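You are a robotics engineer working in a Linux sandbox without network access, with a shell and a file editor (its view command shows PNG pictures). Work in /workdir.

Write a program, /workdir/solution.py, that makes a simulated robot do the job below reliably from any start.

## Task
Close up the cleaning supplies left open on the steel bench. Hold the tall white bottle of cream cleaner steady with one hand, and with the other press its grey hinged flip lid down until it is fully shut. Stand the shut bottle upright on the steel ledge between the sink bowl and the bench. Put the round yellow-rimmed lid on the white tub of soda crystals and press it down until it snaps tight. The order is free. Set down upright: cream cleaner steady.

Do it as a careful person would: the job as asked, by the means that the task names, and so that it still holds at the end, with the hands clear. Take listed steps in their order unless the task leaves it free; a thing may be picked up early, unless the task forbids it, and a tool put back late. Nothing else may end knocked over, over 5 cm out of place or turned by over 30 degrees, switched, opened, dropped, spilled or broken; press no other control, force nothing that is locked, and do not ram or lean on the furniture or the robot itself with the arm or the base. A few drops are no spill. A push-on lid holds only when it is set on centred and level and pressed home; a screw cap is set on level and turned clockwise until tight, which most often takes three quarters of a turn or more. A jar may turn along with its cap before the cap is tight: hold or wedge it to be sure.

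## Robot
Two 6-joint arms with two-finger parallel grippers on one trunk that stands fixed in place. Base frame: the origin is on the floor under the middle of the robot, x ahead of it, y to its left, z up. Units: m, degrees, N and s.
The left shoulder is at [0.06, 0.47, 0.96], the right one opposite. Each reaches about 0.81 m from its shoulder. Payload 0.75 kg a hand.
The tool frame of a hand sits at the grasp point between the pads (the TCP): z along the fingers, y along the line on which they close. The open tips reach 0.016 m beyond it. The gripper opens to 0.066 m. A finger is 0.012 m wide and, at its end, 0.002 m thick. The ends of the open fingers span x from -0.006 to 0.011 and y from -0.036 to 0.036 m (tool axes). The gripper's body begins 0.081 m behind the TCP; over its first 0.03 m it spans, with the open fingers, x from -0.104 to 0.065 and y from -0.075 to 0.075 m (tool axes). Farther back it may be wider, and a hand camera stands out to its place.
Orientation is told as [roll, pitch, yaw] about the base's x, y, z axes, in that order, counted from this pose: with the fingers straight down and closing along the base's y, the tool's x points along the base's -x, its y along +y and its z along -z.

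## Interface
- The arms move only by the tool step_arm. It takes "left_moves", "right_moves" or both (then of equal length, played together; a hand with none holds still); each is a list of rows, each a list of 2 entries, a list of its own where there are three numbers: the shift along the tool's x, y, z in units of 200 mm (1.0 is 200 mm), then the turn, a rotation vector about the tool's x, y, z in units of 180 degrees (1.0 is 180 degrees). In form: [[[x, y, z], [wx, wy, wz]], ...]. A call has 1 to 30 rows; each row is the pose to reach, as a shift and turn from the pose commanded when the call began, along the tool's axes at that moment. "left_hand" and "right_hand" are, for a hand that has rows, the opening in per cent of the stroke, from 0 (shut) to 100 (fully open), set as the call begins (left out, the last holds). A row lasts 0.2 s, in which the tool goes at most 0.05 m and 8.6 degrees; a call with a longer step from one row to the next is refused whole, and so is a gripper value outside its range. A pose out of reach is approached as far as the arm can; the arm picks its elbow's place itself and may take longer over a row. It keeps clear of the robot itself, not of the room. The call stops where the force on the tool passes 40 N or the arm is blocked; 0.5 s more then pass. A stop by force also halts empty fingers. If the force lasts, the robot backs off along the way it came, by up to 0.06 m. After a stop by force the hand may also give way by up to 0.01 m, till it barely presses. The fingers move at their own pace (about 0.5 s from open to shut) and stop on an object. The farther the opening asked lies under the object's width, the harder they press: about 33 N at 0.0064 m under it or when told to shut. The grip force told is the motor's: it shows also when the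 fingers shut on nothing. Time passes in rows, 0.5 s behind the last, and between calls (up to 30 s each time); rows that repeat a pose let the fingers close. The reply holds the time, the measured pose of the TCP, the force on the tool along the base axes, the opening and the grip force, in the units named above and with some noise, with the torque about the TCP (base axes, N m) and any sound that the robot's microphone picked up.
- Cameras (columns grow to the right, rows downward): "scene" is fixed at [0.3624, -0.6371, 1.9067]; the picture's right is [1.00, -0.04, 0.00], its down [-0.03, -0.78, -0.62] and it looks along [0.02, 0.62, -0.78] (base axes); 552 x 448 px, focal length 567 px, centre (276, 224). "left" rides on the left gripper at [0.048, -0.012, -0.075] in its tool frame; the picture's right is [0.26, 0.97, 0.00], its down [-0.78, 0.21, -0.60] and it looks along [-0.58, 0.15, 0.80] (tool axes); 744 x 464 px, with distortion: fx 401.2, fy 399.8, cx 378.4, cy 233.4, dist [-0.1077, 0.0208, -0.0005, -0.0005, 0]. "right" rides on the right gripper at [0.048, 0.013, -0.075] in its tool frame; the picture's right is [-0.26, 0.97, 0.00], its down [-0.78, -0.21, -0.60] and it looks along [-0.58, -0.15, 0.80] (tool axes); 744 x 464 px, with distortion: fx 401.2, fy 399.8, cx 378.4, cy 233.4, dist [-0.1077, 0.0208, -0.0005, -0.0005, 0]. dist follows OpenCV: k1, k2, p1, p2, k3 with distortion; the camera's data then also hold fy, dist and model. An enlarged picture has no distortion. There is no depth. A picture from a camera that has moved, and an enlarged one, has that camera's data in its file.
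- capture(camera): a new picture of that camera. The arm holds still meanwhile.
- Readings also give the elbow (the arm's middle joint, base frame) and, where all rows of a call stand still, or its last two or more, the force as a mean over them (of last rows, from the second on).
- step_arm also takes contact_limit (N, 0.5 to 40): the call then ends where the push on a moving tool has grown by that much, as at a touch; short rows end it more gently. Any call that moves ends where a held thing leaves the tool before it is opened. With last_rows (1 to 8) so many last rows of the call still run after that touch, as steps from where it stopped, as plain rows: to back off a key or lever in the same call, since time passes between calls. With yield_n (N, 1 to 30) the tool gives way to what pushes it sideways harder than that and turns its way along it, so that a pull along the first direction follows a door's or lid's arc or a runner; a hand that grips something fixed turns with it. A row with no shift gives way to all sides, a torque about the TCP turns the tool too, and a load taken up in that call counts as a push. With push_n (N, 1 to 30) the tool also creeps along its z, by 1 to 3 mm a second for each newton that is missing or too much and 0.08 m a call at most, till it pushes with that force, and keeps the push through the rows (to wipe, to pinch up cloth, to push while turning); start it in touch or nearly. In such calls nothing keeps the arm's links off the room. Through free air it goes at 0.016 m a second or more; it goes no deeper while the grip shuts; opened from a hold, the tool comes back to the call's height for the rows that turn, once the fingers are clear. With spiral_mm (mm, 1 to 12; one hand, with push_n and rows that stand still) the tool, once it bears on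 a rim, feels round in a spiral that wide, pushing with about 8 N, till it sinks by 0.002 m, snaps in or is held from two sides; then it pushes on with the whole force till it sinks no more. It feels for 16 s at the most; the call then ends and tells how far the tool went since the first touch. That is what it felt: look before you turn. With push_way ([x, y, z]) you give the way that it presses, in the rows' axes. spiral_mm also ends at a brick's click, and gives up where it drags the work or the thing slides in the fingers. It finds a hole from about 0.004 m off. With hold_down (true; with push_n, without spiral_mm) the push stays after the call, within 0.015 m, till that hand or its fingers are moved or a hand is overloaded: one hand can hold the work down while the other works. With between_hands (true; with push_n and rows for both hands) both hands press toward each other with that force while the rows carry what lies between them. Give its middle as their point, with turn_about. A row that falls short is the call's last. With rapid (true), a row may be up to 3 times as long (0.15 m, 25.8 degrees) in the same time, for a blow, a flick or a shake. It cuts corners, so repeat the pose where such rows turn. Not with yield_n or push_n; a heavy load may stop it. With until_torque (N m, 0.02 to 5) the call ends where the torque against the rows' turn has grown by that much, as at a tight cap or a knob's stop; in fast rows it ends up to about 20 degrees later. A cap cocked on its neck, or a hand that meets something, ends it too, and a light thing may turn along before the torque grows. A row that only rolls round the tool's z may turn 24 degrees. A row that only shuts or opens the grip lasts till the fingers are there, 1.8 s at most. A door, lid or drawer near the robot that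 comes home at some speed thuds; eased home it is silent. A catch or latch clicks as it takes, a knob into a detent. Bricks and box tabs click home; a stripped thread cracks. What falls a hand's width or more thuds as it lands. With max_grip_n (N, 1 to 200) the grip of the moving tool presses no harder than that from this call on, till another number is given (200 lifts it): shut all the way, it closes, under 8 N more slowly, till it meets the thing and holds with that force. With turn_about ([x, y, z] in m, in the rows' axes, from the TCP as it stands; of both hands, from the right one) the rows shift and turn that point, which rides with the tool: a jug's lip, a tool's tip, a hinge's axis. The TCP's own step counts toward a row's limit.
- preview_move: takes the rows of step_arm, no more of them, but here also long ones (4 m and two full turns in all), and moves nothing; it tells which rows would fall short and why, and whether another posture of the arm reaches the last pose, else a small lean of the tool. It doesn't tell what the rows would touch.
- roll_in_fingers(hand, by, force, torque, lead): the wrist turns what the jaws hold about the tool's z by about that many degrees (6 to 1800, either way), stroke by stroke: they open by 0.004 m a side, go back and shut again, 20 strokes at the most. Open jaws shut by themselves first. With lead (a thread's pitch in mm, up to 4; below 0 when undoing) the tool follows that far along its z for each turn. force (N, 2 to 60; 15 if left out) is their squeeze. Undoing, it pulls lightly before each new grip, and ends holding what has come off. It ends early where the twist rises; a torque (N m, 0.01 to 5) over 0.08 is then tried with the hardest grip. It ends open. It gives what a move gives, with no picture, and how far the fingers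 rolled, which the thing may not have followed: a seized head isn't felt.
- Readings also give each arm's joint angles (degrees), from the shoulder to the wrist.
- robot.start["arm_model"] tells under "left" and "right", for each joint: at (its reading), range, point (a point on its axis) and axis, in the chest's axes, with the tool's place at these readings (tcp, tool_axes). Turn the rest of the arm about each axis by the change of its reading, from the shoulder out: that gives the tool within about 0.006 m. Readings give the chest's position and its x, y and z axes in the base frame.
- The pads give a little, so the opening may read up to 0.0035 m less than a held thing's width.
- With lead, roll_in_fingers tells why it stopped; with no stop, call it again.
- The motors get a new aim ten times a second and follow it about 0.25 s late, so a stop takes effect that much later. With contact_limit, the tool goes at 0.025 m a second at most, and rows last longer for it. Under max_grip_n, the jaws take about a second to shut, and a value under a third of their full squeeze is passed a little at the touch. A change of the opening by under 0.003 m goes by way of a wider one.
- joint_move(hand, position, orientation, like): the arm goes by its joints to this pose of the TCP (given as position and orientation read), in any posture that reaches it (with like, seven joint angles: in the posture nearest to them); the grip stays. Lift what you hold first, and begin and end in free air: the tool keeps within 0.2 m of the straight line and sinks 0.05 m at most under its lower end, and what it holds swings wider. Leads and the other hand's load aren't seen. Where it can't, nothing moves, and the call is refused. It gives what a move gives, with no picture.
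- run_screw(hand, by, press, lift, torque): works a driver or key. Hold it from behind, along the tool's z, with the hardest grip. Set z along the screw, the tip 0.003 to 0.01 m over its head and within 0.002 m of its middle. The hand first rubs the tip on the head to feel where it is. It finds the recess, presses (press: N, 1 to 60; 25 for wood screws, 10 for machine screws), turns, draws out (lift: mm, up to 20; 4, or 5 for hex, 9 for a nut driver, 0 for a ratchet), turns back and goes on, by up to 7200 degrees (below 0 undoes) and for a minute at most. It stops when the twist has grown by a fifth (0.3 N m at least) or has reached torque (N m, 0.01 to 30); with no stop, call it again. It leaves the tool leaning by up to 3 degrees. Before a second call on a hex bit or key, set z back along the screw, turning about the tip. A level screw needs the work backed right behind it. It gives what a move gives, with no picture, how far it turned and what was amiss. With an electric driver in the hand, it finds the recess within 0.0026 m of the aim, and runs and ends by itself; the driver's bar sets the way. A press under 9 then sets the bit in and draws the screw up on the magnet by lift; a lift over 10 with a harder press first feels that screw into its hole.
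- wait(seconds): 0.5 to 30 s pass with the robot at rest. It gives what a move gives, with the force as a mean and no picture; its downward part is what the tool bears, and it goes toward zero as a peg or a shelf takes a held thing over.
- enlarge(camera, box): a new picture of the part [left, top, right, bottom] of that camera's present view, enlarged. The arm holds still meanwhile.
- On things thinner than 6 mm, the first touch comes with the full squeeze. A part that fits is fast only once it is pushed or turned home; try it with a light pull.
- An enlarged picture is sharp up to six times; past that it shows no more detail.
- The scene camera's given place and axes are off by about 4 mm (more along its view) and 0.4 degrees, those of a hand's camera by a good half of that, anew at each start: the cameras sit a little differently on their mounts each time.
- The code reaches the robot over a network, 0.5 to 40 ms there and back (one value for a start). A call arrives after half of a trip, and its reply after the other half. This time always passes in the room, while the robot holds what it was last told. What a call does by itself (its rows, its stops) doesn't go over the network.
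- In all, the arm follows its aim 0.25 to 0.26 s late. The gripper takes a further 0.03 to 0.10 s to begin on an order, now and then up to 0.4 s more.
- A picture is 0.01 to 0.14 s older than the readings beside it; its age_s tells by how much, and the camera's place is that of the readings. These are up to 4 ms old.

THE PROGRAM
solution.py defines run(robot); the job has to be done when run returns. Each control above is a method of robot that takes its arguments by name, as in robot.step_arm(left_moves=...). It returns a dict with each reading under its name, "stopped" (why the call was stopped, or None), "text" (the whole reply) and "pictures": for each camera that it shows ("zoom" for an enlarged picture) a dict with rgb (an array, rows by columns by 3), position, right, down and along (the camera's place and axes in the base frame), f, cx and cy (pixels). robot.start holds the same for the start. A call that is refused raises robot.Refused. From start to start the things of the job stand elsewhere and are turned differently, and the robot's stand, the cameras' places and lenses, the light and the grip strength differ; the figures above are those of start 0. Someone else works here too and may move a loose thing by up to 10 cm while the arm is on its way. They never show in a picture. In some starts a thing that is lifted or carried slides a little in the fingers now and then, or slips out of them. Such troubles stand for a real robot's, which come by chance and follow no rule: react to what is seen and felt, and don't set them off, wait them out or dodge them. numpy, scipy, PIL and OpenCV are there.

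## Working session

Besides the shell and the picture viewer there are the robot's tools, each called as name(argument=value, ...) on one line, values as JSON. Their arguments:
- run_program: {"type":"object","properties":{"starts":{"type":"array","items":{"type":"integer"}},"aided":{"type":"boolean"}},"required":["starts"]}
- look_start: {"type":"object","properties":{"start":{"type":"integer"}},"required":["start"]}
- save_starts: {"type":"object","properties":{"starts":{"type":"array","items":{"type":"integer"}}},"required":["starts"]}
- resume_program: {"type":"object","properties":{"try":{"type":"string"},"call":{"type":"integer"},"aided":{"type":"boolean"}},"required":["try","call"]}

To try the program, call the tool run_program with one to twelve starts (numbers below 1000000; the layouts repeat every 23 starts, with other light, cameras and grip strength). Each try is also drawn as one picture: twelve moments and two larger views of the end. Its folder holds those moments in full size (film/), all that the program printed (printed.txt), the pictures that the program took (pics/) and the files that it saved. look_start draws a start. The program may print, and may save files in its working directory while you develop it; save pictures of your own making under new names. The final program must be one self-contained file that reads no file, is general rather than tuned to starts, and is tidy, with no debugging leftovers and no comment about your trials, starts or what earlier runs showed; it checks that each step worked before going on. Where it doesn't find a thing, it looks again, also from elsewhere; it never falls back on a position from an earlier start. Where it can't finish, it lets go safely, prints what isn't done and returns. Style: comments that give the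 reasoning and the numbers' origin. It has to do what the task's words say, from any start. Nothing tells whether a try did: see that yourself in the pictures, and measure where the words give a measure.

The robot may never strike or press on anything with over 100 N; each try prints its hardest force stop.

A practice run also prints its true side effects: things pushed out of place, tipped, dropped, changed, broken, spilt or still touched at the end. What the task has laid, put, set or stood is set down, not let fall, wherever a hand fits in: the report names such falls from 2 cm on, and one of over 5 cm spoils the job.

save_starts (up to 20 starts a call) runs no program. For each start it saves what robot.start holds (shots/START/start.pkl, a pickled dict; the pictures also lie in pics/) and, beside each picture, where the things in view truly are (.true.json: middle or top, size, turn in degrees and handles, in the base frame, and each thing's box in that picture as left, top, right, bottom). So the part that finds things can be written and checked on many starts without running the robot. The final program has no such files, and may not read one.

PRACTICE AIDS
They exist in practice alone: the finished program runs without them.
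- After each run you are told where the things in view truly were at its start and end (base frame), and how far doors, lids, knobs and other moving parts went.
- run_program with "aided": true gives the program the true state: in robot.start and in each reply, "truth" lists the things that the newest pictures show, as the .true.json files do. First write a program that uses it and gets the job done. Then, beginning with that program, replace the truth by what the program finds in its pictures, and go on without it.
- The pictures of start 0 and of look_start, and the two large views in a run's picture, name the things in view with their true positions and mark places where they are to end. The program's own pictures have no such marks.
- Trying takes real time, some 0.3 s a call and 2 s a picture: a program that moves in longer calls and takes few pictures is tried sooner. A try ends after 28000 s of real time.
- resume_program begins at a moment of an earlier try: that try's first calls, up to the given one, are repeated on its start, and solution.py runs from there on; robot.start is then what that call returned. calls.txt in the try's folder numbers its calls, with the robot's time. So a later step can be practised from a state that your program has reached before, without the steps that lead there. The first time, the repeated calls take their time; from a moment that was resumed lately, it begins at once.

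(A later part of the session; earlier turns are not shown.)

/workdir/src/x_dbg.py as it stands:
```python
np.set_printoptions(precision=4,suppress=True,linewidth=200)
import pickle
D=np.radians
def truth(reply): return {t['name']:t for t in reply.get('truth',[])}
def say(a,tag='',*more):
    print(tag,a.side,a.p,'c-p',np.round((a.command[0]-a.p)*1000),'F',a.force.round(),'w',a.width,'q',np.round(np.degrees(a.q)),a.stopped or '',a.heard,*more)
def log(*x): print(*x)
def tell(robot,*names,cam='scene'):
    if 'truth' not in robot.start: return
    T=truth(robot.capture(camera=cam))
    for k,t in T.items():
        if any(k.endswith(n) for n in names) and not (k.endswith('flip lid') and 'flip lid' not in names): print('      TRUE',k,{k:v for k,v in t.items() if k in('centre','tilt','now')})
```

```bash
cd /workdir && cat build.sh && wc -l src/* && cat src/a_head.py src/b_arm.py
```

```text
#!/bin/bash
# build.sh [body|dbg] -> solution.py ; lines ending in #dbg are dropped from the final
cd /workdir
if [ "$1" = dbg ]; then cat src/[a-w]_*.py src/x_dbg.py src/z_*.py > solution.py
elif [ -n "$1" ]; then cat src/[a-w]_*.py src/x_dbg.py src/z_*.py $1 > solution.py
else cat src/[a-w]_*.py src/z_*.py | grep -v '#dbg$' > solution.py; fi
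python -m py_compile solution.py
   45 src/a_head.py
  213 src/b_arm.py
  105 src/c_view.py
   80 src/d_lid.py
  150 src/e_cap.py
   65 src/f_tub.py
   67 src/g_bench.py
  196 src/h_bottle.py
  275 src/i_close.py
   14 src/x_dbg.py
   15 src/z_main.py
 1225 total
import cv2
import numpy as np
from scipy import ndimage
from scipy.optimize import least_squares
from scipy.spatial.transform import Rotation

UP = np.array([0.0, 0.0, 1.0])


class Trouble(Exception):
    """A step could not be done; the text says which and why."""


def unit(v):
    v = np.asarray(v, float)
    return v / np.linalg.norm(v, axis=-1, keepdims=True)


def turn(vector):
    return Rotation.from_rotvec(vector).as_matrix()


def turn_of(matrix):
    return Rotation.from_matrix(matrix).as_rotvec()


def heading(angle):
    return np.array([np.cos(angle), np.sin(angle), 0.0])


def bearing(v):
    return float(np.arctan2(v[1], v[0]))


def wrap(angle):
    return (angle + np.pi) % (2 * np.pi) - np.pi


def levelled(normal):
    """The least turn that takes the base's z onto this normal."""
    axis = np.cross(UP, normal)
    size = np.linalg.norm(axis)
    return turn(axis / size * np.arctan2(size, normal[2])) if size > 1e-9 else np.eye(3)


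# ---------------------------------------------------------------- arms

# Link lengths as robot.start["arm_model"] gives them; they reproduce the readings to 0.3 mm.
SHOULDER = {"left": np.array([0.06, 0.47, 0.96]), "right": np.array([0.06, -0.47, 0.96])}
UPPER_ARM = np.array([0.05955, 0.0, 0.3])
FOREARM = 0.3
HAND = 0.1997
FLANGE_TO_TOOL = np.array([[0.0, 0.0, 1.0], [0.0, 1.0, 0.0], [-1.0, 0.0, 0.0]])
FINGERS_DOWN = np.diag([-1.0, 1.0, -1.0])
JOINT_RANGE = np.radians([[-170, 170], [-100, 67], [5, 175], [-170, 170], [-101, 122], [-170, 170]])
TIP = 0.016                                         # fingertips beyond the TCP
TIP_MIDDLE = np.array([0.0033, 0.0, TIP])           # of the shut fingertips, in tool axes
TIP_CORNER = np.array([0.0081, 0.0, TIP])           # their lowest point when the hand slopes
STROKE = 0.066


def tool_axes(azimuth, dip, roll=0.0):
    """Fingers along the azimuth and `dip` below level; with no roll the camera is underneath."""
    return (turn([0, 0, azimuth]) @ turn([0, dip - np.pi / 2, 0]) @ FINGERS_DOWN
            @ turn([0, 0, roll]))


def forward(side, q):
    upper = turn([0, 0, q[0]]) @ turn([0, q[1], 0])
    fore = upper @ turn([0, q[2] - np.pi / 2, 0])
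    flange = fore @ turn([q[3], 0, 0]) @ turn([0, q[4], 0]) @ turn([q[5], 0, 0])
    tcp = SHOULDER[side] + upper @ UPPER_ARM + FOREARM * fore[:, 0] + HAND * flange[:, 0]
    return tcp, flange @ FLANGE_TO_TOOL


def inverse(side, p, axes, like=np.zeros(6)):
    """Elbow-up joint angles with the wrist posture nearest to `like`; None if out of reach."""
    flange = axes @ FLANGE_TO_TOOL.T
    wrist = p - HAND * flange[:, 0] - SHOULDER[side]
    span, upper = np.linalg.norm(wrist), np.linalg.norm(UPPER_ARM)
    if not 0.05 < span < upper + FOREARM:
        return None
    rise = np.arcsin(wrist[2] / span)
    at_shoulder = np.arccos((upper ** 2 + span ** 2 - FOREARM ** 2) / (2 * upper * span))
    at_wrist = np.arccos((FOREARM ** 2 + span ** 2 - upper ** 2) / (2 * FOREARM * span))
    q0 = bearing(wrist)
    q1 = np.arctan2(UPPER_ARM[2], UPPER_ARM[0]) - rise - at_shoulder
    q2 = at_wrist - rise - q1 + np.pi / 2
    m = (turn([0, 0, q0]) @ turn([0, q1 + q2 - np.pi / 2, 0])).T @ flange
    q3, q4, q5 = np.arctan2(m[1, 0], -m[2, 0]), np.arccos(min(m[0, 0], 1)), np.arctan2(m[0, 1], m[0, 2])
    postures = (np.array([q0, q1, q2, q3, q4, q5]),
                np.array([q0, q1, q2, wrap(q3 + np.pi), -q4, wrap(q5 + np.pi)]))
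    return min(postures, key=lambda q: np.abs(q - like).sum())


def joint_lag(q):
    """How far friction keeps each joint from its command, after a move in the positive sense
    (first row) and in the negative sense. Fitted to free moves, good to 0.2 degrees; the
    shoulder lags most when it lifts the stretched arm."""
    elbow = (turn([0, q[1], 0]) @ UPPER_ARM)[0]
    lifting = 0.7 + 5.0 * elbow + 1.2 * np.sin(q[1] + q[2])
    return np.radians([[0.17, 0.1 - 1.6 * elbow, 0.03, 0.17, 0.17, 0.18],
                       [-0.15, -lifting, -0.85, -0.2, -0.45, -0.18]])


def between(a, b, share):
    return a[0] + share * (b[0] - a[0]), a[1] @ turn(share * turn_of(a[1].T @ b[1]))


def gap(a, b):
    return np.linalg.norm(b[0] - a[0]), np.linalg.norm(turn_of(a[1].T @ b[1]))


class Arm:
    """One arm: its readings, the pose last commanded, and moves that allow for joint friction."""

    def __init__(self, robot, side):
        self.robot, self.side = robot, side
        self.trim = np.zeros((2, 6))                # learnt on top of joint_lag
        self.load = np.zeros(6)                     # what a carried weight adds to it
        self.heard = ""
        self.lead = np.zeros(6)                     # how far the command is ahead of each joint
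        self.mounts = []                            # measured shifts of the camera on its mount
        self.read(robot.start)
        self.command = self.home = self.pose
        self.calibrate(View(robot.start["pictures"][side]))

    def read(self, reply):
        side = self.side
        self.p = np.array(reply[side + "_position"])
        self.axes = Rotation.from_euler("xyz", reply[side + "_orientation"], degrees=True).as_matrix() @ FINGERS_DOWN
        self.pose = (self.p, self.axes)
        self.force = np.array(reply[side + "_contact_force"])  #dbg
        self.width = reply[side + "_grip_width"]
        self.squeeze = reply[side + "_grip_force"]  #dbg
        self.stopped = reply["stopped"]
        self.heard += " ".join(line for line in reply["text"].splitlines() if line.startswith("heard"))
        told = np.radians(np.delete(reply[side + "_joint angles"], 2))
        if side == "left":                          # its yaw and roll joints are mirrored
            told *= [-1, 1, 1, -1, 1, -1]
        # The pose is told more finely than the joint angles are.
        q = inverse(side, self.p, self.axes, told)
        self.q = q if q is not None and np.abs(q - told).max() < 0.01 else told

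    def reaches(self, p, axes):
        """Whether the pose is in reach with the elbow still bent by 30 degrees."""
        q = inverse(self.side, p, axes, self.q)
        return q is not None and q[2] > 0.72 and bool(np.all((q > JOINT_RANGE[:, 0]) & (q < JOINT_RANGE[:, 1])))

    def plan(self, poses, speed):
        """Commands, one a row, that take the tool along straight lines through these poses."""
        way = [self.pose] + list(poses)
        rows = [max(d / (0.2 * speed), a / min(0.11, 1.2 * speed), 1e-6)
                for d, a in map(gap, way[:-1], way[1:])]
        marks = np.r_[0, np.cumsum(rows)]
        count = int(np.ceil(marks[-1])) + (2 if marks[-1] > 2 else 0)
        steps = np.minimum(1, np.minimum(np.arange(1, count + 1), np.arange(count, 0, -1)) / 3)
        commands, q, lead, moved = [], self.q, self.lead.copy(), np.zeros(6)
        for mark in np.cumsum(steps) / steps.sum() * marks[-1]:
            k = min(np.searchsorted(marks, mark) - 1, len(rows) - 1)
            q_next = inverse(self.side, *between(way[k], way[k + 1], (mark - marks[k]) / rows[k]), q)
            if q_next is None:
                raise Trouble(f"the {self.side} arm cannot reach {np.round(way[k + 1][0], 3)}")
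            change = wrap(q_next - q)
            moved = np.where(moved * change > 0, moved + change, change)
            q = q_next
            lag = joint_lag(q) + self.trim + self.load
            lead = np.where(moved > 4e-4, lag[0], np.where(moved < -4e-4, lag[1], lead))
            commands.append(forward(self.side, q + lead))
        return commands, q, lead, moved

    def send(self, commands, opening=None, **options):
        """Plays commanded poses. Returns False if the robot stopped the move."""
        poses = []
        for pose in commands:
            last = poses[-1] if poses else self.command
            d, a = gap(last, pose)
            parts = int(max(d / 0.048, a / 0.145)) + 1
            poses += [between(last, pose, (k + 1) / parts) for k in range(parts)]
        if opening is not None:
            options[self.side + "_hand"] = float(np.clip(100 * opening / STROKE, 0, 100))
        calls = (len(poses) + 29) // 30
        for call in range(calls):
            part = poses[call * len(poses) // calls:(call + 1) * len(poses) // calls]
            p, axes = self.command
            options[self.side + "_moves"] = [[(axes.T @ (to - p) / 0.2).tolist(),
                                              (turn_of(axes.T @ turned) / np.pi).tolist()]
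                                             for to, turned in part]
            self.read(self.robot.step_arm(**options))
            if self.stopped:
                self.command, self.lead = self.pose, np.zeros(6)
                return False
            self.command = part[-1]
        return True

    def follow(self, poses, speed=0.15, opening=None, learn=0.0, **options):
        """Moves through poses; `learn` is the share of the miss at the end that goes into the trim."""
        commands, q, self.lead, moved = self.plan(poses, speed)
        if not self.send(commands, opening, **options):
            return False
        miss = wrap(q - self.q)
        self.lead = self.lead + miss
        for j in np.flatnonzero(np.abs(moved) > 4e-4):
            if abs(q[4]) > 0.2 or j not in (3, 5):          # a straight wrist mixes its two rolls
                self.trim[int(moved[j] < 0), j] += learn * miss[j]
        self.trim = np.clip(self.trim, -0.012, 0.012)       # a blocked hand must not wind it up
        return True

    def move(self, p, axes=None, speed=0.15, opening=None, within=None):
        """Goes straight to a pose in free air; with `within` (m), corrects till it is that near."""
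        goal = (np.array(p, float), self.axes if axes is None else axes)
        for attempt in range(4):
            if not self.follow([goal], speed, opening, learn=0.8 if attempt else 0.4):
                raise Trouble(f"the {self.side} arm was stopped: {self.stopped}")
            if within is None or np.linalg.norm(goal[0] - self.p) < within:
                break

    def grip(self, opening, rows=2, **options):
        self.send([self.command] * rows, opening, **options)

    def relax(self):
        """Commands the pose that the hand has, so that it doesn't spring away when it lets go."""
        self.load, self.lead = np.zeros(6), joint_lag(self.q).mean(0)
        self.send([forward(self.side, self.q + self.lead)] * 2)

    def swing(self, p, axes):
        """A move by the joints, high above the bench; after it the commanded pose is known exactly."""
        angles = Rotation.from_matrix(axes @ FINGERS_DOWN).as_euler("xyz", degrees=True)
        q = inverse(self.side, np.array(p), axes)
        if q is None:
            raise Trouble(f"the {self.side} arm cannot reach {np.round(p, 3)}")
        q = np.degrees(q)
        if self.side == "left":
            q *= [-1, 1, 1, -1, 1, -1]
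        self.read(self.robot.joint_move(hand=self.side, position=[float(x) for x in p],
                                        orientation=angles.tolist(), like=np.insert(q, 2, 0).tolist()))
        self.command = self.pose if self.stopped else (np.array(p, float), axes)
        if self.stopped:
            raise Trouble(f"the {self.side} arm was stopped: {self.stopped}")
        self.lead = wrap(inverse(self.side, *self.command, self.q) - self.q)

    def calibrate(self, view):
        if len(self.mounts) < 5 and self.width > STROKE - 0.001:
            shift = mount_shift(view, self.p, self.axes)
            if shift is not None:
                self.mounts.append(shift)

    def look(self):
        """A picture from the hand, with the camera put where it truly is from the fingers."""
        reply = self.robot.capture(camera=self.side)
        self.read(reply)
        view = View(reply["pictures"][self.side])
        self.calibrate(view)
        if self.mounts:
            view.eye = view.eye + self.axes @ np.median(self.mounts, axis=0)
        return view
```

```bash
cd /workdir && cat src/c_view.py src/d_lid.py src/e_cap.py
```

```text
# ---------------------------------------------------------------- pictures

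class View:
    """A picture with its camera: from points to pixels and from pixels to rays."""

    def __init__(self, picture):
        self.rgb = np.asarray(picture["rgb"], np.float32)
        self.eye = np.array(picture["position"], float)
        self.axes = np.array([picture["right"], picture["down"], picture["along"]], float).T
        self.focal = np.array([picture["f"], picture.get("fy") or picture["f"]], float)
        self.centre = np.array([picture["cx"], picture["cy"]], float) - 0.5
        dist = picture.get("dist")
        self.dist = np.zeros(5) if dist is None else np.array(dist, float)
        self.size = np.array(self.rgb.shape[1::-1])

    def bend(self, xy):
        k1, k2, p1, p2, k3 = self.dist
        x, y = xy[..., 0], xy[..., 1]
        r2 = np.minimum(x * x + y * y, 3.0)
        scale = 1 + r2 * (k1 + r2 * (k2 + r2 * k3))
        return np.stack([x * scale + 2 * p1 * x * y + p2 * (r2 + 2 * x * x),
                         y * scale + p1 * (r2 + 2 * y * y) + 2 * p2 * x * y], -1)

    def pixels(self, points):
        local = (np.asarray(points) - self.eye) @ self.axes
        return self.bend(local[..., :2] / np.maximum(local[..., 2:], 1e-3)) * self.focal + self.centre

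    def rays(self, pixels):
        bent = (np.asarray(pixels, float) - self.centre) / self.focal
        xy = bent.copy()
        for _ in range(12 if self.dist.any() else 0):
            xy += bent - self.bend(xy)
        return np.concatenate([xy, np.ones_like(xy[..., :1])], -1) @ self.axes.T

    def on_plane(self, pixels, point, normal=UP):
        rays = self.rays(pixels)
        return self.eye + rays * (((point - self.eye) @ normal) / (rays @ normal))[..., None]

    def turn(self, rotation, about):
        """Corrects the camera's pose by a turn about a point."""
        self.eye, self.axes = about + rotation @ (self.eye - about), rotation @ self.axes

    def inside(self, pixels, margin=1):
        return np.all((pixels >= margin) & (pixels <= self.size - 1 - margin), -1)


def sample(image, pixels):
    """The image's values at pixels given as an array of any shape."""
    flat = np.asarray(pixels, np.float32).reshape(-1, 2)
    count = len(flat)
    flat = np.concatenate([flat, np.zeros((-count % 256, 2), np.float32)]).reshape(-1, 256, 2)
    values = cv2.remap(image, flat[..., 0], flat[..., 1], cv2.INTER_LINEAR, borderMode=cv2.BORDER_REPLICATE)
    return values.reshape(-1, *image.shape[2:])[:count].reshape(pixels.shape[:-1] + image.shape[2:])


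def ring(centre, radius, angles, normal=UP):
    axes = levelled(normal)
    spokes = np.cos(angles)[:, None] * axes[:, 0] + np.sin(angles)[:, None] * axes[:, 1]
    return centre + np.multiply.outer(radius, spokes)


# The three edges that outline an open finger's end in its own camera, for the finger on +y
# (tool axes, m; fitted to the hand pictures): the tip, the far inner edge, the near outer edge.
FINGER_EDGES = np.array([[[-0.0015, 0.0330, 0.0161], [0.0081, 0.0330, 0.0161]],
                         [[-0.0015, 0.0330, 0.0161], [-0.0142, 0.0365, -0.0199]],
                         [[0.0081, 0.0359, 0.0161], [0.0124, 0.0443, -0.0045]]])


def mount_shift(view, p, axes):
    """Where the camera truly sits on its hand, from the outline of the open fingers.

    Returns the shift from its told place (tool axes), or None if the fingers don't stand out."""
    edges = np.concatenate([FINGER_EDGES, FINGER_EDGES * [1, -1, 1]])
    shares = np.linspace(0.12, 0.88, 14)[:, None]
    points = edges[:, None, 0] + shares * (edges[:, 1] - edges[:, 0])[:, None]
    light = cv2.GaussianBlur(np.log(view.rgb.mean(2) + 8), (0, 0), 0.8)

    def seen(points, shift):
        return view.pixels(p + (points - shift) @ axes.T)

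    pixels = seen(points, 0)
    along = unit(pixels[:, -1] - pixels[:, 0])
    out = np.stack([-along[:, 1], along[:, 0]], 1)
    middles = np.repeat(seen(np.array([[0.002, 0.037, 0.003], [0.002, -0.037, 0.003]]), 0), 3, 0)
    out = (out * np.sign(np.sum(out * (pixels[:, 7] - middles), 1))[:, None])[:, None]
    # The mounts are off by about 2 mm: search three times that.
    grid = np.mgrid[-6:6.1:0.5, -5:5.1:0.5, -8:8.1:2].reshape(3, -1).T / 1000
    pixels = seen(points[:, ::2], grid[:, None, None])
    step = sample(light, pixels + 2 * out) - sample(light, pixels - 2 * out)
    shift = grid[np.argmax(np.clip(step, -0.1, 0.25).sum((1, 2)))]
    offsets = np.arange(-4, 4.01, 0.25)
    for _ in range(2):
        pixels = seen(points, shift)
        across = sample(view.rgb.mean(2), pixels[:, :, None] + offsets[:, None] * out[:, None])
        slope = ndimage.gaussian_filter1d(across, 3, axis=2, order=1)
        found = pixels + offsets[slope.argmax(2)][..., None] * out
        good = slope.max(2) > 0.7
        if good[:3].sum() < 20 or good[3:].sum() < 20:
            return None
        fit = least_squares(lambda mm: np.r_[np.sum((seen(points, mm / 1000) - found) * out, 2)[good], 0.3 * mm],
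                            shift * 1000, loss="cauchy", f_scale=0.7)
        shift = fit.x / 1000
    return shift if np.median(np.abs(fit.fun[:-3])) < 0.6 else None


# ---------------------------------------------------------------- the tub's lid in pictures

LID_RADIUS = 0.058
BAND_RADII = (0.0483, 0.0421)                       # the label's blue band, outside and inside


def lid_colours(view):
    red, green, blue = np.moveaxis(view.rgb, 2, 0)
    yellow = (red > 1.7 * blue + 15) & (green > 1.35 * blue + 10) & (red > 0.95 * green) & (green > 0.55 * red)
    navy = (blue > 1.4 * red + 10) & (blue > 1.15 * green)
    return yellow, navy


def band_edges(view, centre, normal, reach):
    """Pixels on the outer and the inner edge of the blue band, near where a pose puts them."""
    angles = np.linspace(0, 2 * np.pi, 120, endpoint=False)
    edges = []
    for radius, outward in zip(BAND_RADII, (1, -1)):
        pixels = view.pixels(ring(centre, radius + outward * np.linspace(-reach, reach, 31), angles, normal))
        colour = sample(view.rgb, pixels)
        dark, bright = colour[:4].mean(0), colour[-4:].mean(0)
        good = (view.inside(pixels).all(0) & (dark[:, 2] > 1.15 * dark[:, 0] + 5)
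                & (bright[:, 0] > 1.4 * dark[:, 0] + 15))
        rise = np.maximum(bright[:, 0] - dark[:, 0], 1)
        at = np.clip(np.sum(np.clip((bright[:, 0] - colour[..., 0]) / rise, 0, 1), 0) - 0.5, 0, 29.99)
        k, spoke = at.astype(int), np.arange(len(angles))
        edge = pixels[k, spoke] + (at - k)[:, None] * (pixels[k + 1, spoke] - pixels[k, spoke])
        edges.append(edge[good])
    return edges


def fit_rings(view, edges, radii, centre, normal, spread, noise):
    """The pose of concentric circles from edge pixels; `spread` (rad) is the doubt in `normal`."""
    rays = view.rays(np.concatenate(edges))
    radius = np.concatenate([np.full(len(e), r) for e, r in zip(edges, radii)])
    axes = levelled(normal)

    def pose(x):
        return centre + x[:3] / 1000, unit(normal + (x[3] * axes[:, 0] + x[4] * axes[:, 1]) / 100)

    def misfit(x):
        middle, n = pose(x)
        spokes = view.eye + rays * (((middle - view.eye) @ n) / (rays @ n))[:, None] - middle
        return np.r_[(np.linalg.norm(spokes, axis=1) - radius) / noise, x[3:] / 100 / spread]

    fit = least_squares(misfit, np.zeros(5), loss="soft_l1")
    return (*pose(fit.x), np.abs(fit.fun[:-2]) * noise)


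def find_lid(view, height, normal=UP, spread=0.1):
    """Middle and normal of the lid's label, or None. `height` is only a first guess at its z."""
    yellow, navy = lid_colours(view)
    border = navy & ndimage.binary_dilation(yellow, iterations=3)
    groups, count = ndimage.label(ndimage.binary_dilation(border, iterations=3))
    sizes = np.bincount(groups[border], minlength=count + 1)
    best = None
    for group in np.argsort(-sizes)[:3]:
        if sizes[group] < 40:
            break
        pixels = np.argwhere(border & (groups == group))[:, ::-1].astype(float)
        pixels = pixels[::len(pixels) // 200 + 1]
        flat = view.on_plane(pixels, height * UP)
        a, b, c = np.linalg.lstsq(np.c_[2 * flat[:, :2], np.ones(len(flat))], np.sum(flat[:, :2] ** 2, 1), rcond=None)[0]
        size = np.sqrt(max(c + a * a + b * b, 1e-6)) / BAND_RADII[0]
        if not 0.4 < size < 2.5:
            continue
        centre = view.eye + (np.array([a, b, height]) - view.eye) / size
        centre, tilted, _ = fit_rings(view, [pixels], [BAND_RADII[0] - 0.0005], centre, normal, spread / 4, 0.001)
        for reach in (0.003, 0.0025, 0.0022):
            edges = band_edges(view, centre, tilted, reach)
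            if min(map(len, edges)) < 25:
                break
            centre, tilted, miss = fit_rings(view, edges, BAND_RADII, centre, tilted, spread, 0.0002)
        else:
            fitting = int(np.sum(miss < 0.0004))
            if fitting > 60 and (best is None or fitting > best[2]):
                best = (centre, tilted, fitting)
    return best


# ---------------------------------------------------------------- the bottle's cap in pictures

# Measured in close pictures. The "collar" is the grey ring under the flip lid; the bottle's place
# is told by the collar's middle.
COLLAR_RADIUS = 0.0165
COLLAR_HEIGHT = 0.020
COLLAR_OVER_FOOT = 0.275
HINGE = (0.015, 0.0121)                             # out from the axis, up from the collar's middle
CUP_RADII = (0.0124, 0.0111)                        # the flip lid at its rim and at its top
CUP_SPAN = (0.0025, 0.0128)                         # their heights over the hinge, when shut


def cap_tones(view, blur):
    """Brightness and blueness, both as logarithms. The cap is about 0.17 bluer than white."""
    soft = np.log(cv2.GaussianBlur(view.rgb, (0, 0), blur) + 6)
    return np.dstack([soft.mean(2), soft[..., 2] - soft[..., 0]])


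def spot_collar(view, height, nearest=0.07, farthest=0.4):
    """Roughly where a hand camera sees a bluish grey block on a white shoulder, or None."""
    tones = cap_tones(view, 1.5)
    rays = unit(view.rays(np.mgrid[8:view.size[0]:4, 8:view.size[1]:4].reshape(2, -1).T))
    places = view.eye + rays * np.geomspace(nearest, farthest, 20)[:, None, None]
    places = places[np.abs(places[..., 2] - height) < 0.02 + 0.12 * np.linalg.norm(places - view.eye, axis=2)]
    if not len(places):
        return None
    across = unit(np.cross(UP, places - view.eye))

    def tone(spots):
        spots = np.array(spots) / 1000
        return sample(tones, view.pixels(places + spots[:, :1, None] * across + spots[:, 1:, None] * UP))

    collar = tone([(-14.5, -6), (0, -6), (14.5, -6), (-14, 5), (14, 5)])
    shoulder = tone([(-15, -14), (0, -16), (15, -14), (-20, -30), (20, -30)])
    beside = tone([(-20.5, -3), (-20.5, 5), (20.5, -3), (20.5, 5)])
    blue = np.median(collar[..., 1], axis=0)
    score = (np.clip(shoulder[..., 0].min(0) - collar[..., 0].max(0), -1, 0.8)
             + np.clip((collar[..., 1].min(0) - beside[..., 1]) / 0.15, -1, 1).mean(0)
             - np.abs(blue - shoulder[..., 1].mean(0) - 0.17) / 0.3 - np.ptp(collar[..., 1], axis=0) / 0.3)
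    return places[score.argmax()] if score.max() > 0.5 else None


def collar_outline(eye, middle, lean, flare):
    """Points along five edges, with the way out of each: the collar's two sides, the two sides
    of the white shoulder under it (which widens by `flare` a unit of height), its lower edge."""
    across = unit(np.cross(UP, middle - eye))
    up = unit(UP + lean * across)
    across = unit(np.cross(up, middle - eye))
    front = np.cross(up, across)
    behind = np.arcsin(COLLAR_RADIUS / np.linalg.norm((middle - eye)[:2]))
    foot = middle - COLLAR_HEIGHT / 2 * up
    sides = [s * np.cos(behind) * across + np.sin(behind) * front for s in (-1, 1)]
    steps = np.linspace(0, 1, 12)[:, None]
    over, under, arc = 0.002 + 0.014 * steps, 0.001 + 0.004 * steps, 2.2 * steps - 1.1
    edges = ([foot + over * up + COLLAR_RADIUS * side for side in sides]
             + [foot - under * up + (COLLAR_RADIUS - 0.0005 + flare * under) * side for side in sides]
             + [foot + COLLAR_RADIUS * (np.sin(arc) * across + np.cos(arc) * front)])
    return np.array(edges), np.array([-across, across, -across, across, -up])[:, None]


def fit_collar(view, middle):
    """The collar's middle and its axis from its edges, starting from a rough place; or None."""
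    tones = cap_tones(view, 0.8)

    def outline(x):
        return collar_outline(view.eye, middle + x[:3] / 1000, x[3] / 100, 0.8 + x[4] / 10)

    pose = np.zeros(5)
    for stage, reach in enumerate((0.007, 0.007, 0.007, 0.004, 0.002)):
        points, outward = outline(pose)
        offsets = np.linspace(-reach, reach, 81)
        pixels = view.pixels(points + offsets[:, None, None, None] * outward)
        pitch = np.linalg.norm(pixels[1] - pixels[0], axis=-1).mean()
        tone = ndimage.gaussian_filter1d(sample(tones, pixels), 1.5 / pitch, axis=0, order=1) * 4 / pitch
        slope = ndimage.gaussian_filter1d(sample(view.rgb, pixels), 1 / pitch, axis=0, order=1) / pitch
        # Outward, it gets less blue at the sides, darker at the shoulder, brighter at the lower edge.
        likely = np.concatenate([-tone[:, :2, :, 1] / 0.1, -tone[:, 2:4, :, 0] / 0.4, tone[:, 4:, :, 0] / 0.5], 1)
        strength = np.sqrt(np.linalg.norm(slope, axis=-1)) * np.clip(likely, 0.05, 1)
        for side in (0, 1) if stage else ():
            # The tap may stand right behind a side: a true side has the white shoulder under it.
            under = points[side, 0] - 0.0035 * UP + (offsets[:, None] - 0.001) * outward[side]
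            light = np.minimum.accumulate(sample(tones, view.pixels(under))[:, 0])
            strength[:, side] *= np.clip(1 + (light - light[0]) / 0.5, 0.1, 1)[:, None]
        strength *= 0.5 + 0.5 * ndimage.maximum_filter1d(strength.mean(2), 7, axis=0)[..., None] / strength.max()
        found = np.take_along_axis(pixels, strength.argmax(0)[None, ..., None], 0)[0]
        good = (strength.max(0) > 0.3) & view.inside(found, 3)
        out = unit(pixels[-1] - pixels[0])
        weight = good * np.array([1, 1, 0.6, 0.6, 1])[:, None] * (stage > 0 or np.array([1, 1, 0, 0, 1])[:, None])

        def miss(x):
            return np.sum((view.pixels(outline(x)[0]) - found) * out, -1)

        pose = least_squares(lambda x: np.r_[(miss(x) * weight).ravel(), 0.02 * x[:3], 0.1 * x[3], 0.3 * x[4]],
                             pose, loss="cauchy").x
    fitting = np.sum(good & (np.abs(miss(pose)) < 1.5), 1)
    if (fitting[:2] + fitting[2:4]).min() < 7 or fitting[:2].max() < 6 or fitting[4] < 6:
        return None
    middle = middle + pose[:3] / 1000
    return middle, unit(UP + pose[3] / 100 * unit(np.cross(UP, middle - view.eye)))


def flip_lid_points(middle, up, hinge, angle):
    """The flip lid's rim, its top edge and its thumb tab, with the hinge at that bearing."""
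    back = levelled(up) @ heading(hinge)
    side = np.cross(up, back)
    ahead = -np.cos(angle) * back + np.sin(angle) * up
    normal = np.sin(angle) * back + np.cos(angle) * up
    centre = middle + HINGE[0] * back + HINGE[1] * up + HINGE[0] * ahead
    around = np.linspace(0, 2 * np.pi, 20, endpoint=False)[:, None]
    spokes = np.cos(around) * ahead + np.sin(around) * side
    rim, top = (centre + r * spokes + n * normal for r, n in zip(CUP_RADII, CUP_SPAN))
    tab = np.array([centre + a * ahead + s * side + n * normal
                    for a in (0.011, 0.016) for s in (-0.004, 0.004) for n in (0.0085, 0.011)])
    return rim, top, tab


def flip_lid_scores(view, middle, up, hinges, angles):
    """How well each hinge bearing and opening angle explains the cap-coloured pixels (about 0..1)."""
    tones = cap_tones(view, 1.0)
    across = unit(np.cross(up, middle - view.eye))
    # A patch of 70 by 50 mm over the collar, drawn at three pixels a millimetre.
    grid = np.mgrid[0:150, 0:210] / 3000
    patch = sample(tones, view.pixels(middle + (grid[1, ..., None] - 0.035) * across + grid[0, ..., None] * up))
    ahead = np.cross(across, up)

    def covered(points):
        rays = points - view.eye
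        flat = view.eye + rays * (((middle - view.eye) @ ahead) / (rays @ ahead))[:, None] - middle
        corners = np.stack([flat @ across + 0.035, flat @ up], 1) * 3000 * 16
        return cv2.fillConvexPoly(np.zeros((150, 210), np.uint8), cv2.convexHull(corners.astype(np.int32)), 1, shift=4) > 0

    around = np.linspace(0, 2 * np.pi, 24)
    fixed = covered(np.concatenate([ring(middle + z * up, COLLAR_RADIUS, around, up) for z in (-0.01, 0.01)]))
    light, blue = np.median(patch[:12, 70:140], axis=(0, 1))
    for radius, top in ((0.0105, 0.013), (0.0043, 0.021)):                # the step and the nozzle
        fixed |= covered(np.concatenate([ring(middle + z * up, radius, around, up) for z in (0, top)]))
    dark = np.clip((light - 0.55 - patch[..., 0]) / 0.3, -1, 1) * ~fixed
    capped = np.clip((patch[..., 1] - blue + 0.085) / 0.05, -1, 1) * ~fixed
    scores = np.zeros((len(hinges), len(angles)))
    for i, hinge in enumerate(hinges):
        for j, angle in enumerate(angles):
            rim, top, tab = flip_lid_points(middle, up, hinge, angle)
            cup = covered(np.concatenate([rim, top]))
            scores[i, j] = capped[cup | covered(tab)].sum()
            if (top - rim).mean(0) @ (view.eye - rim.mean(0)) < 0:         # the dark inside shows
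                inside = covered(rim.mean(0) + 0.85 * (rim - rim.mean(0)))
                scores[i, j] += (np.maximum(capped, dark) - capped + 0.5 * dark)[inside].sum()
    return scores / 4000
```

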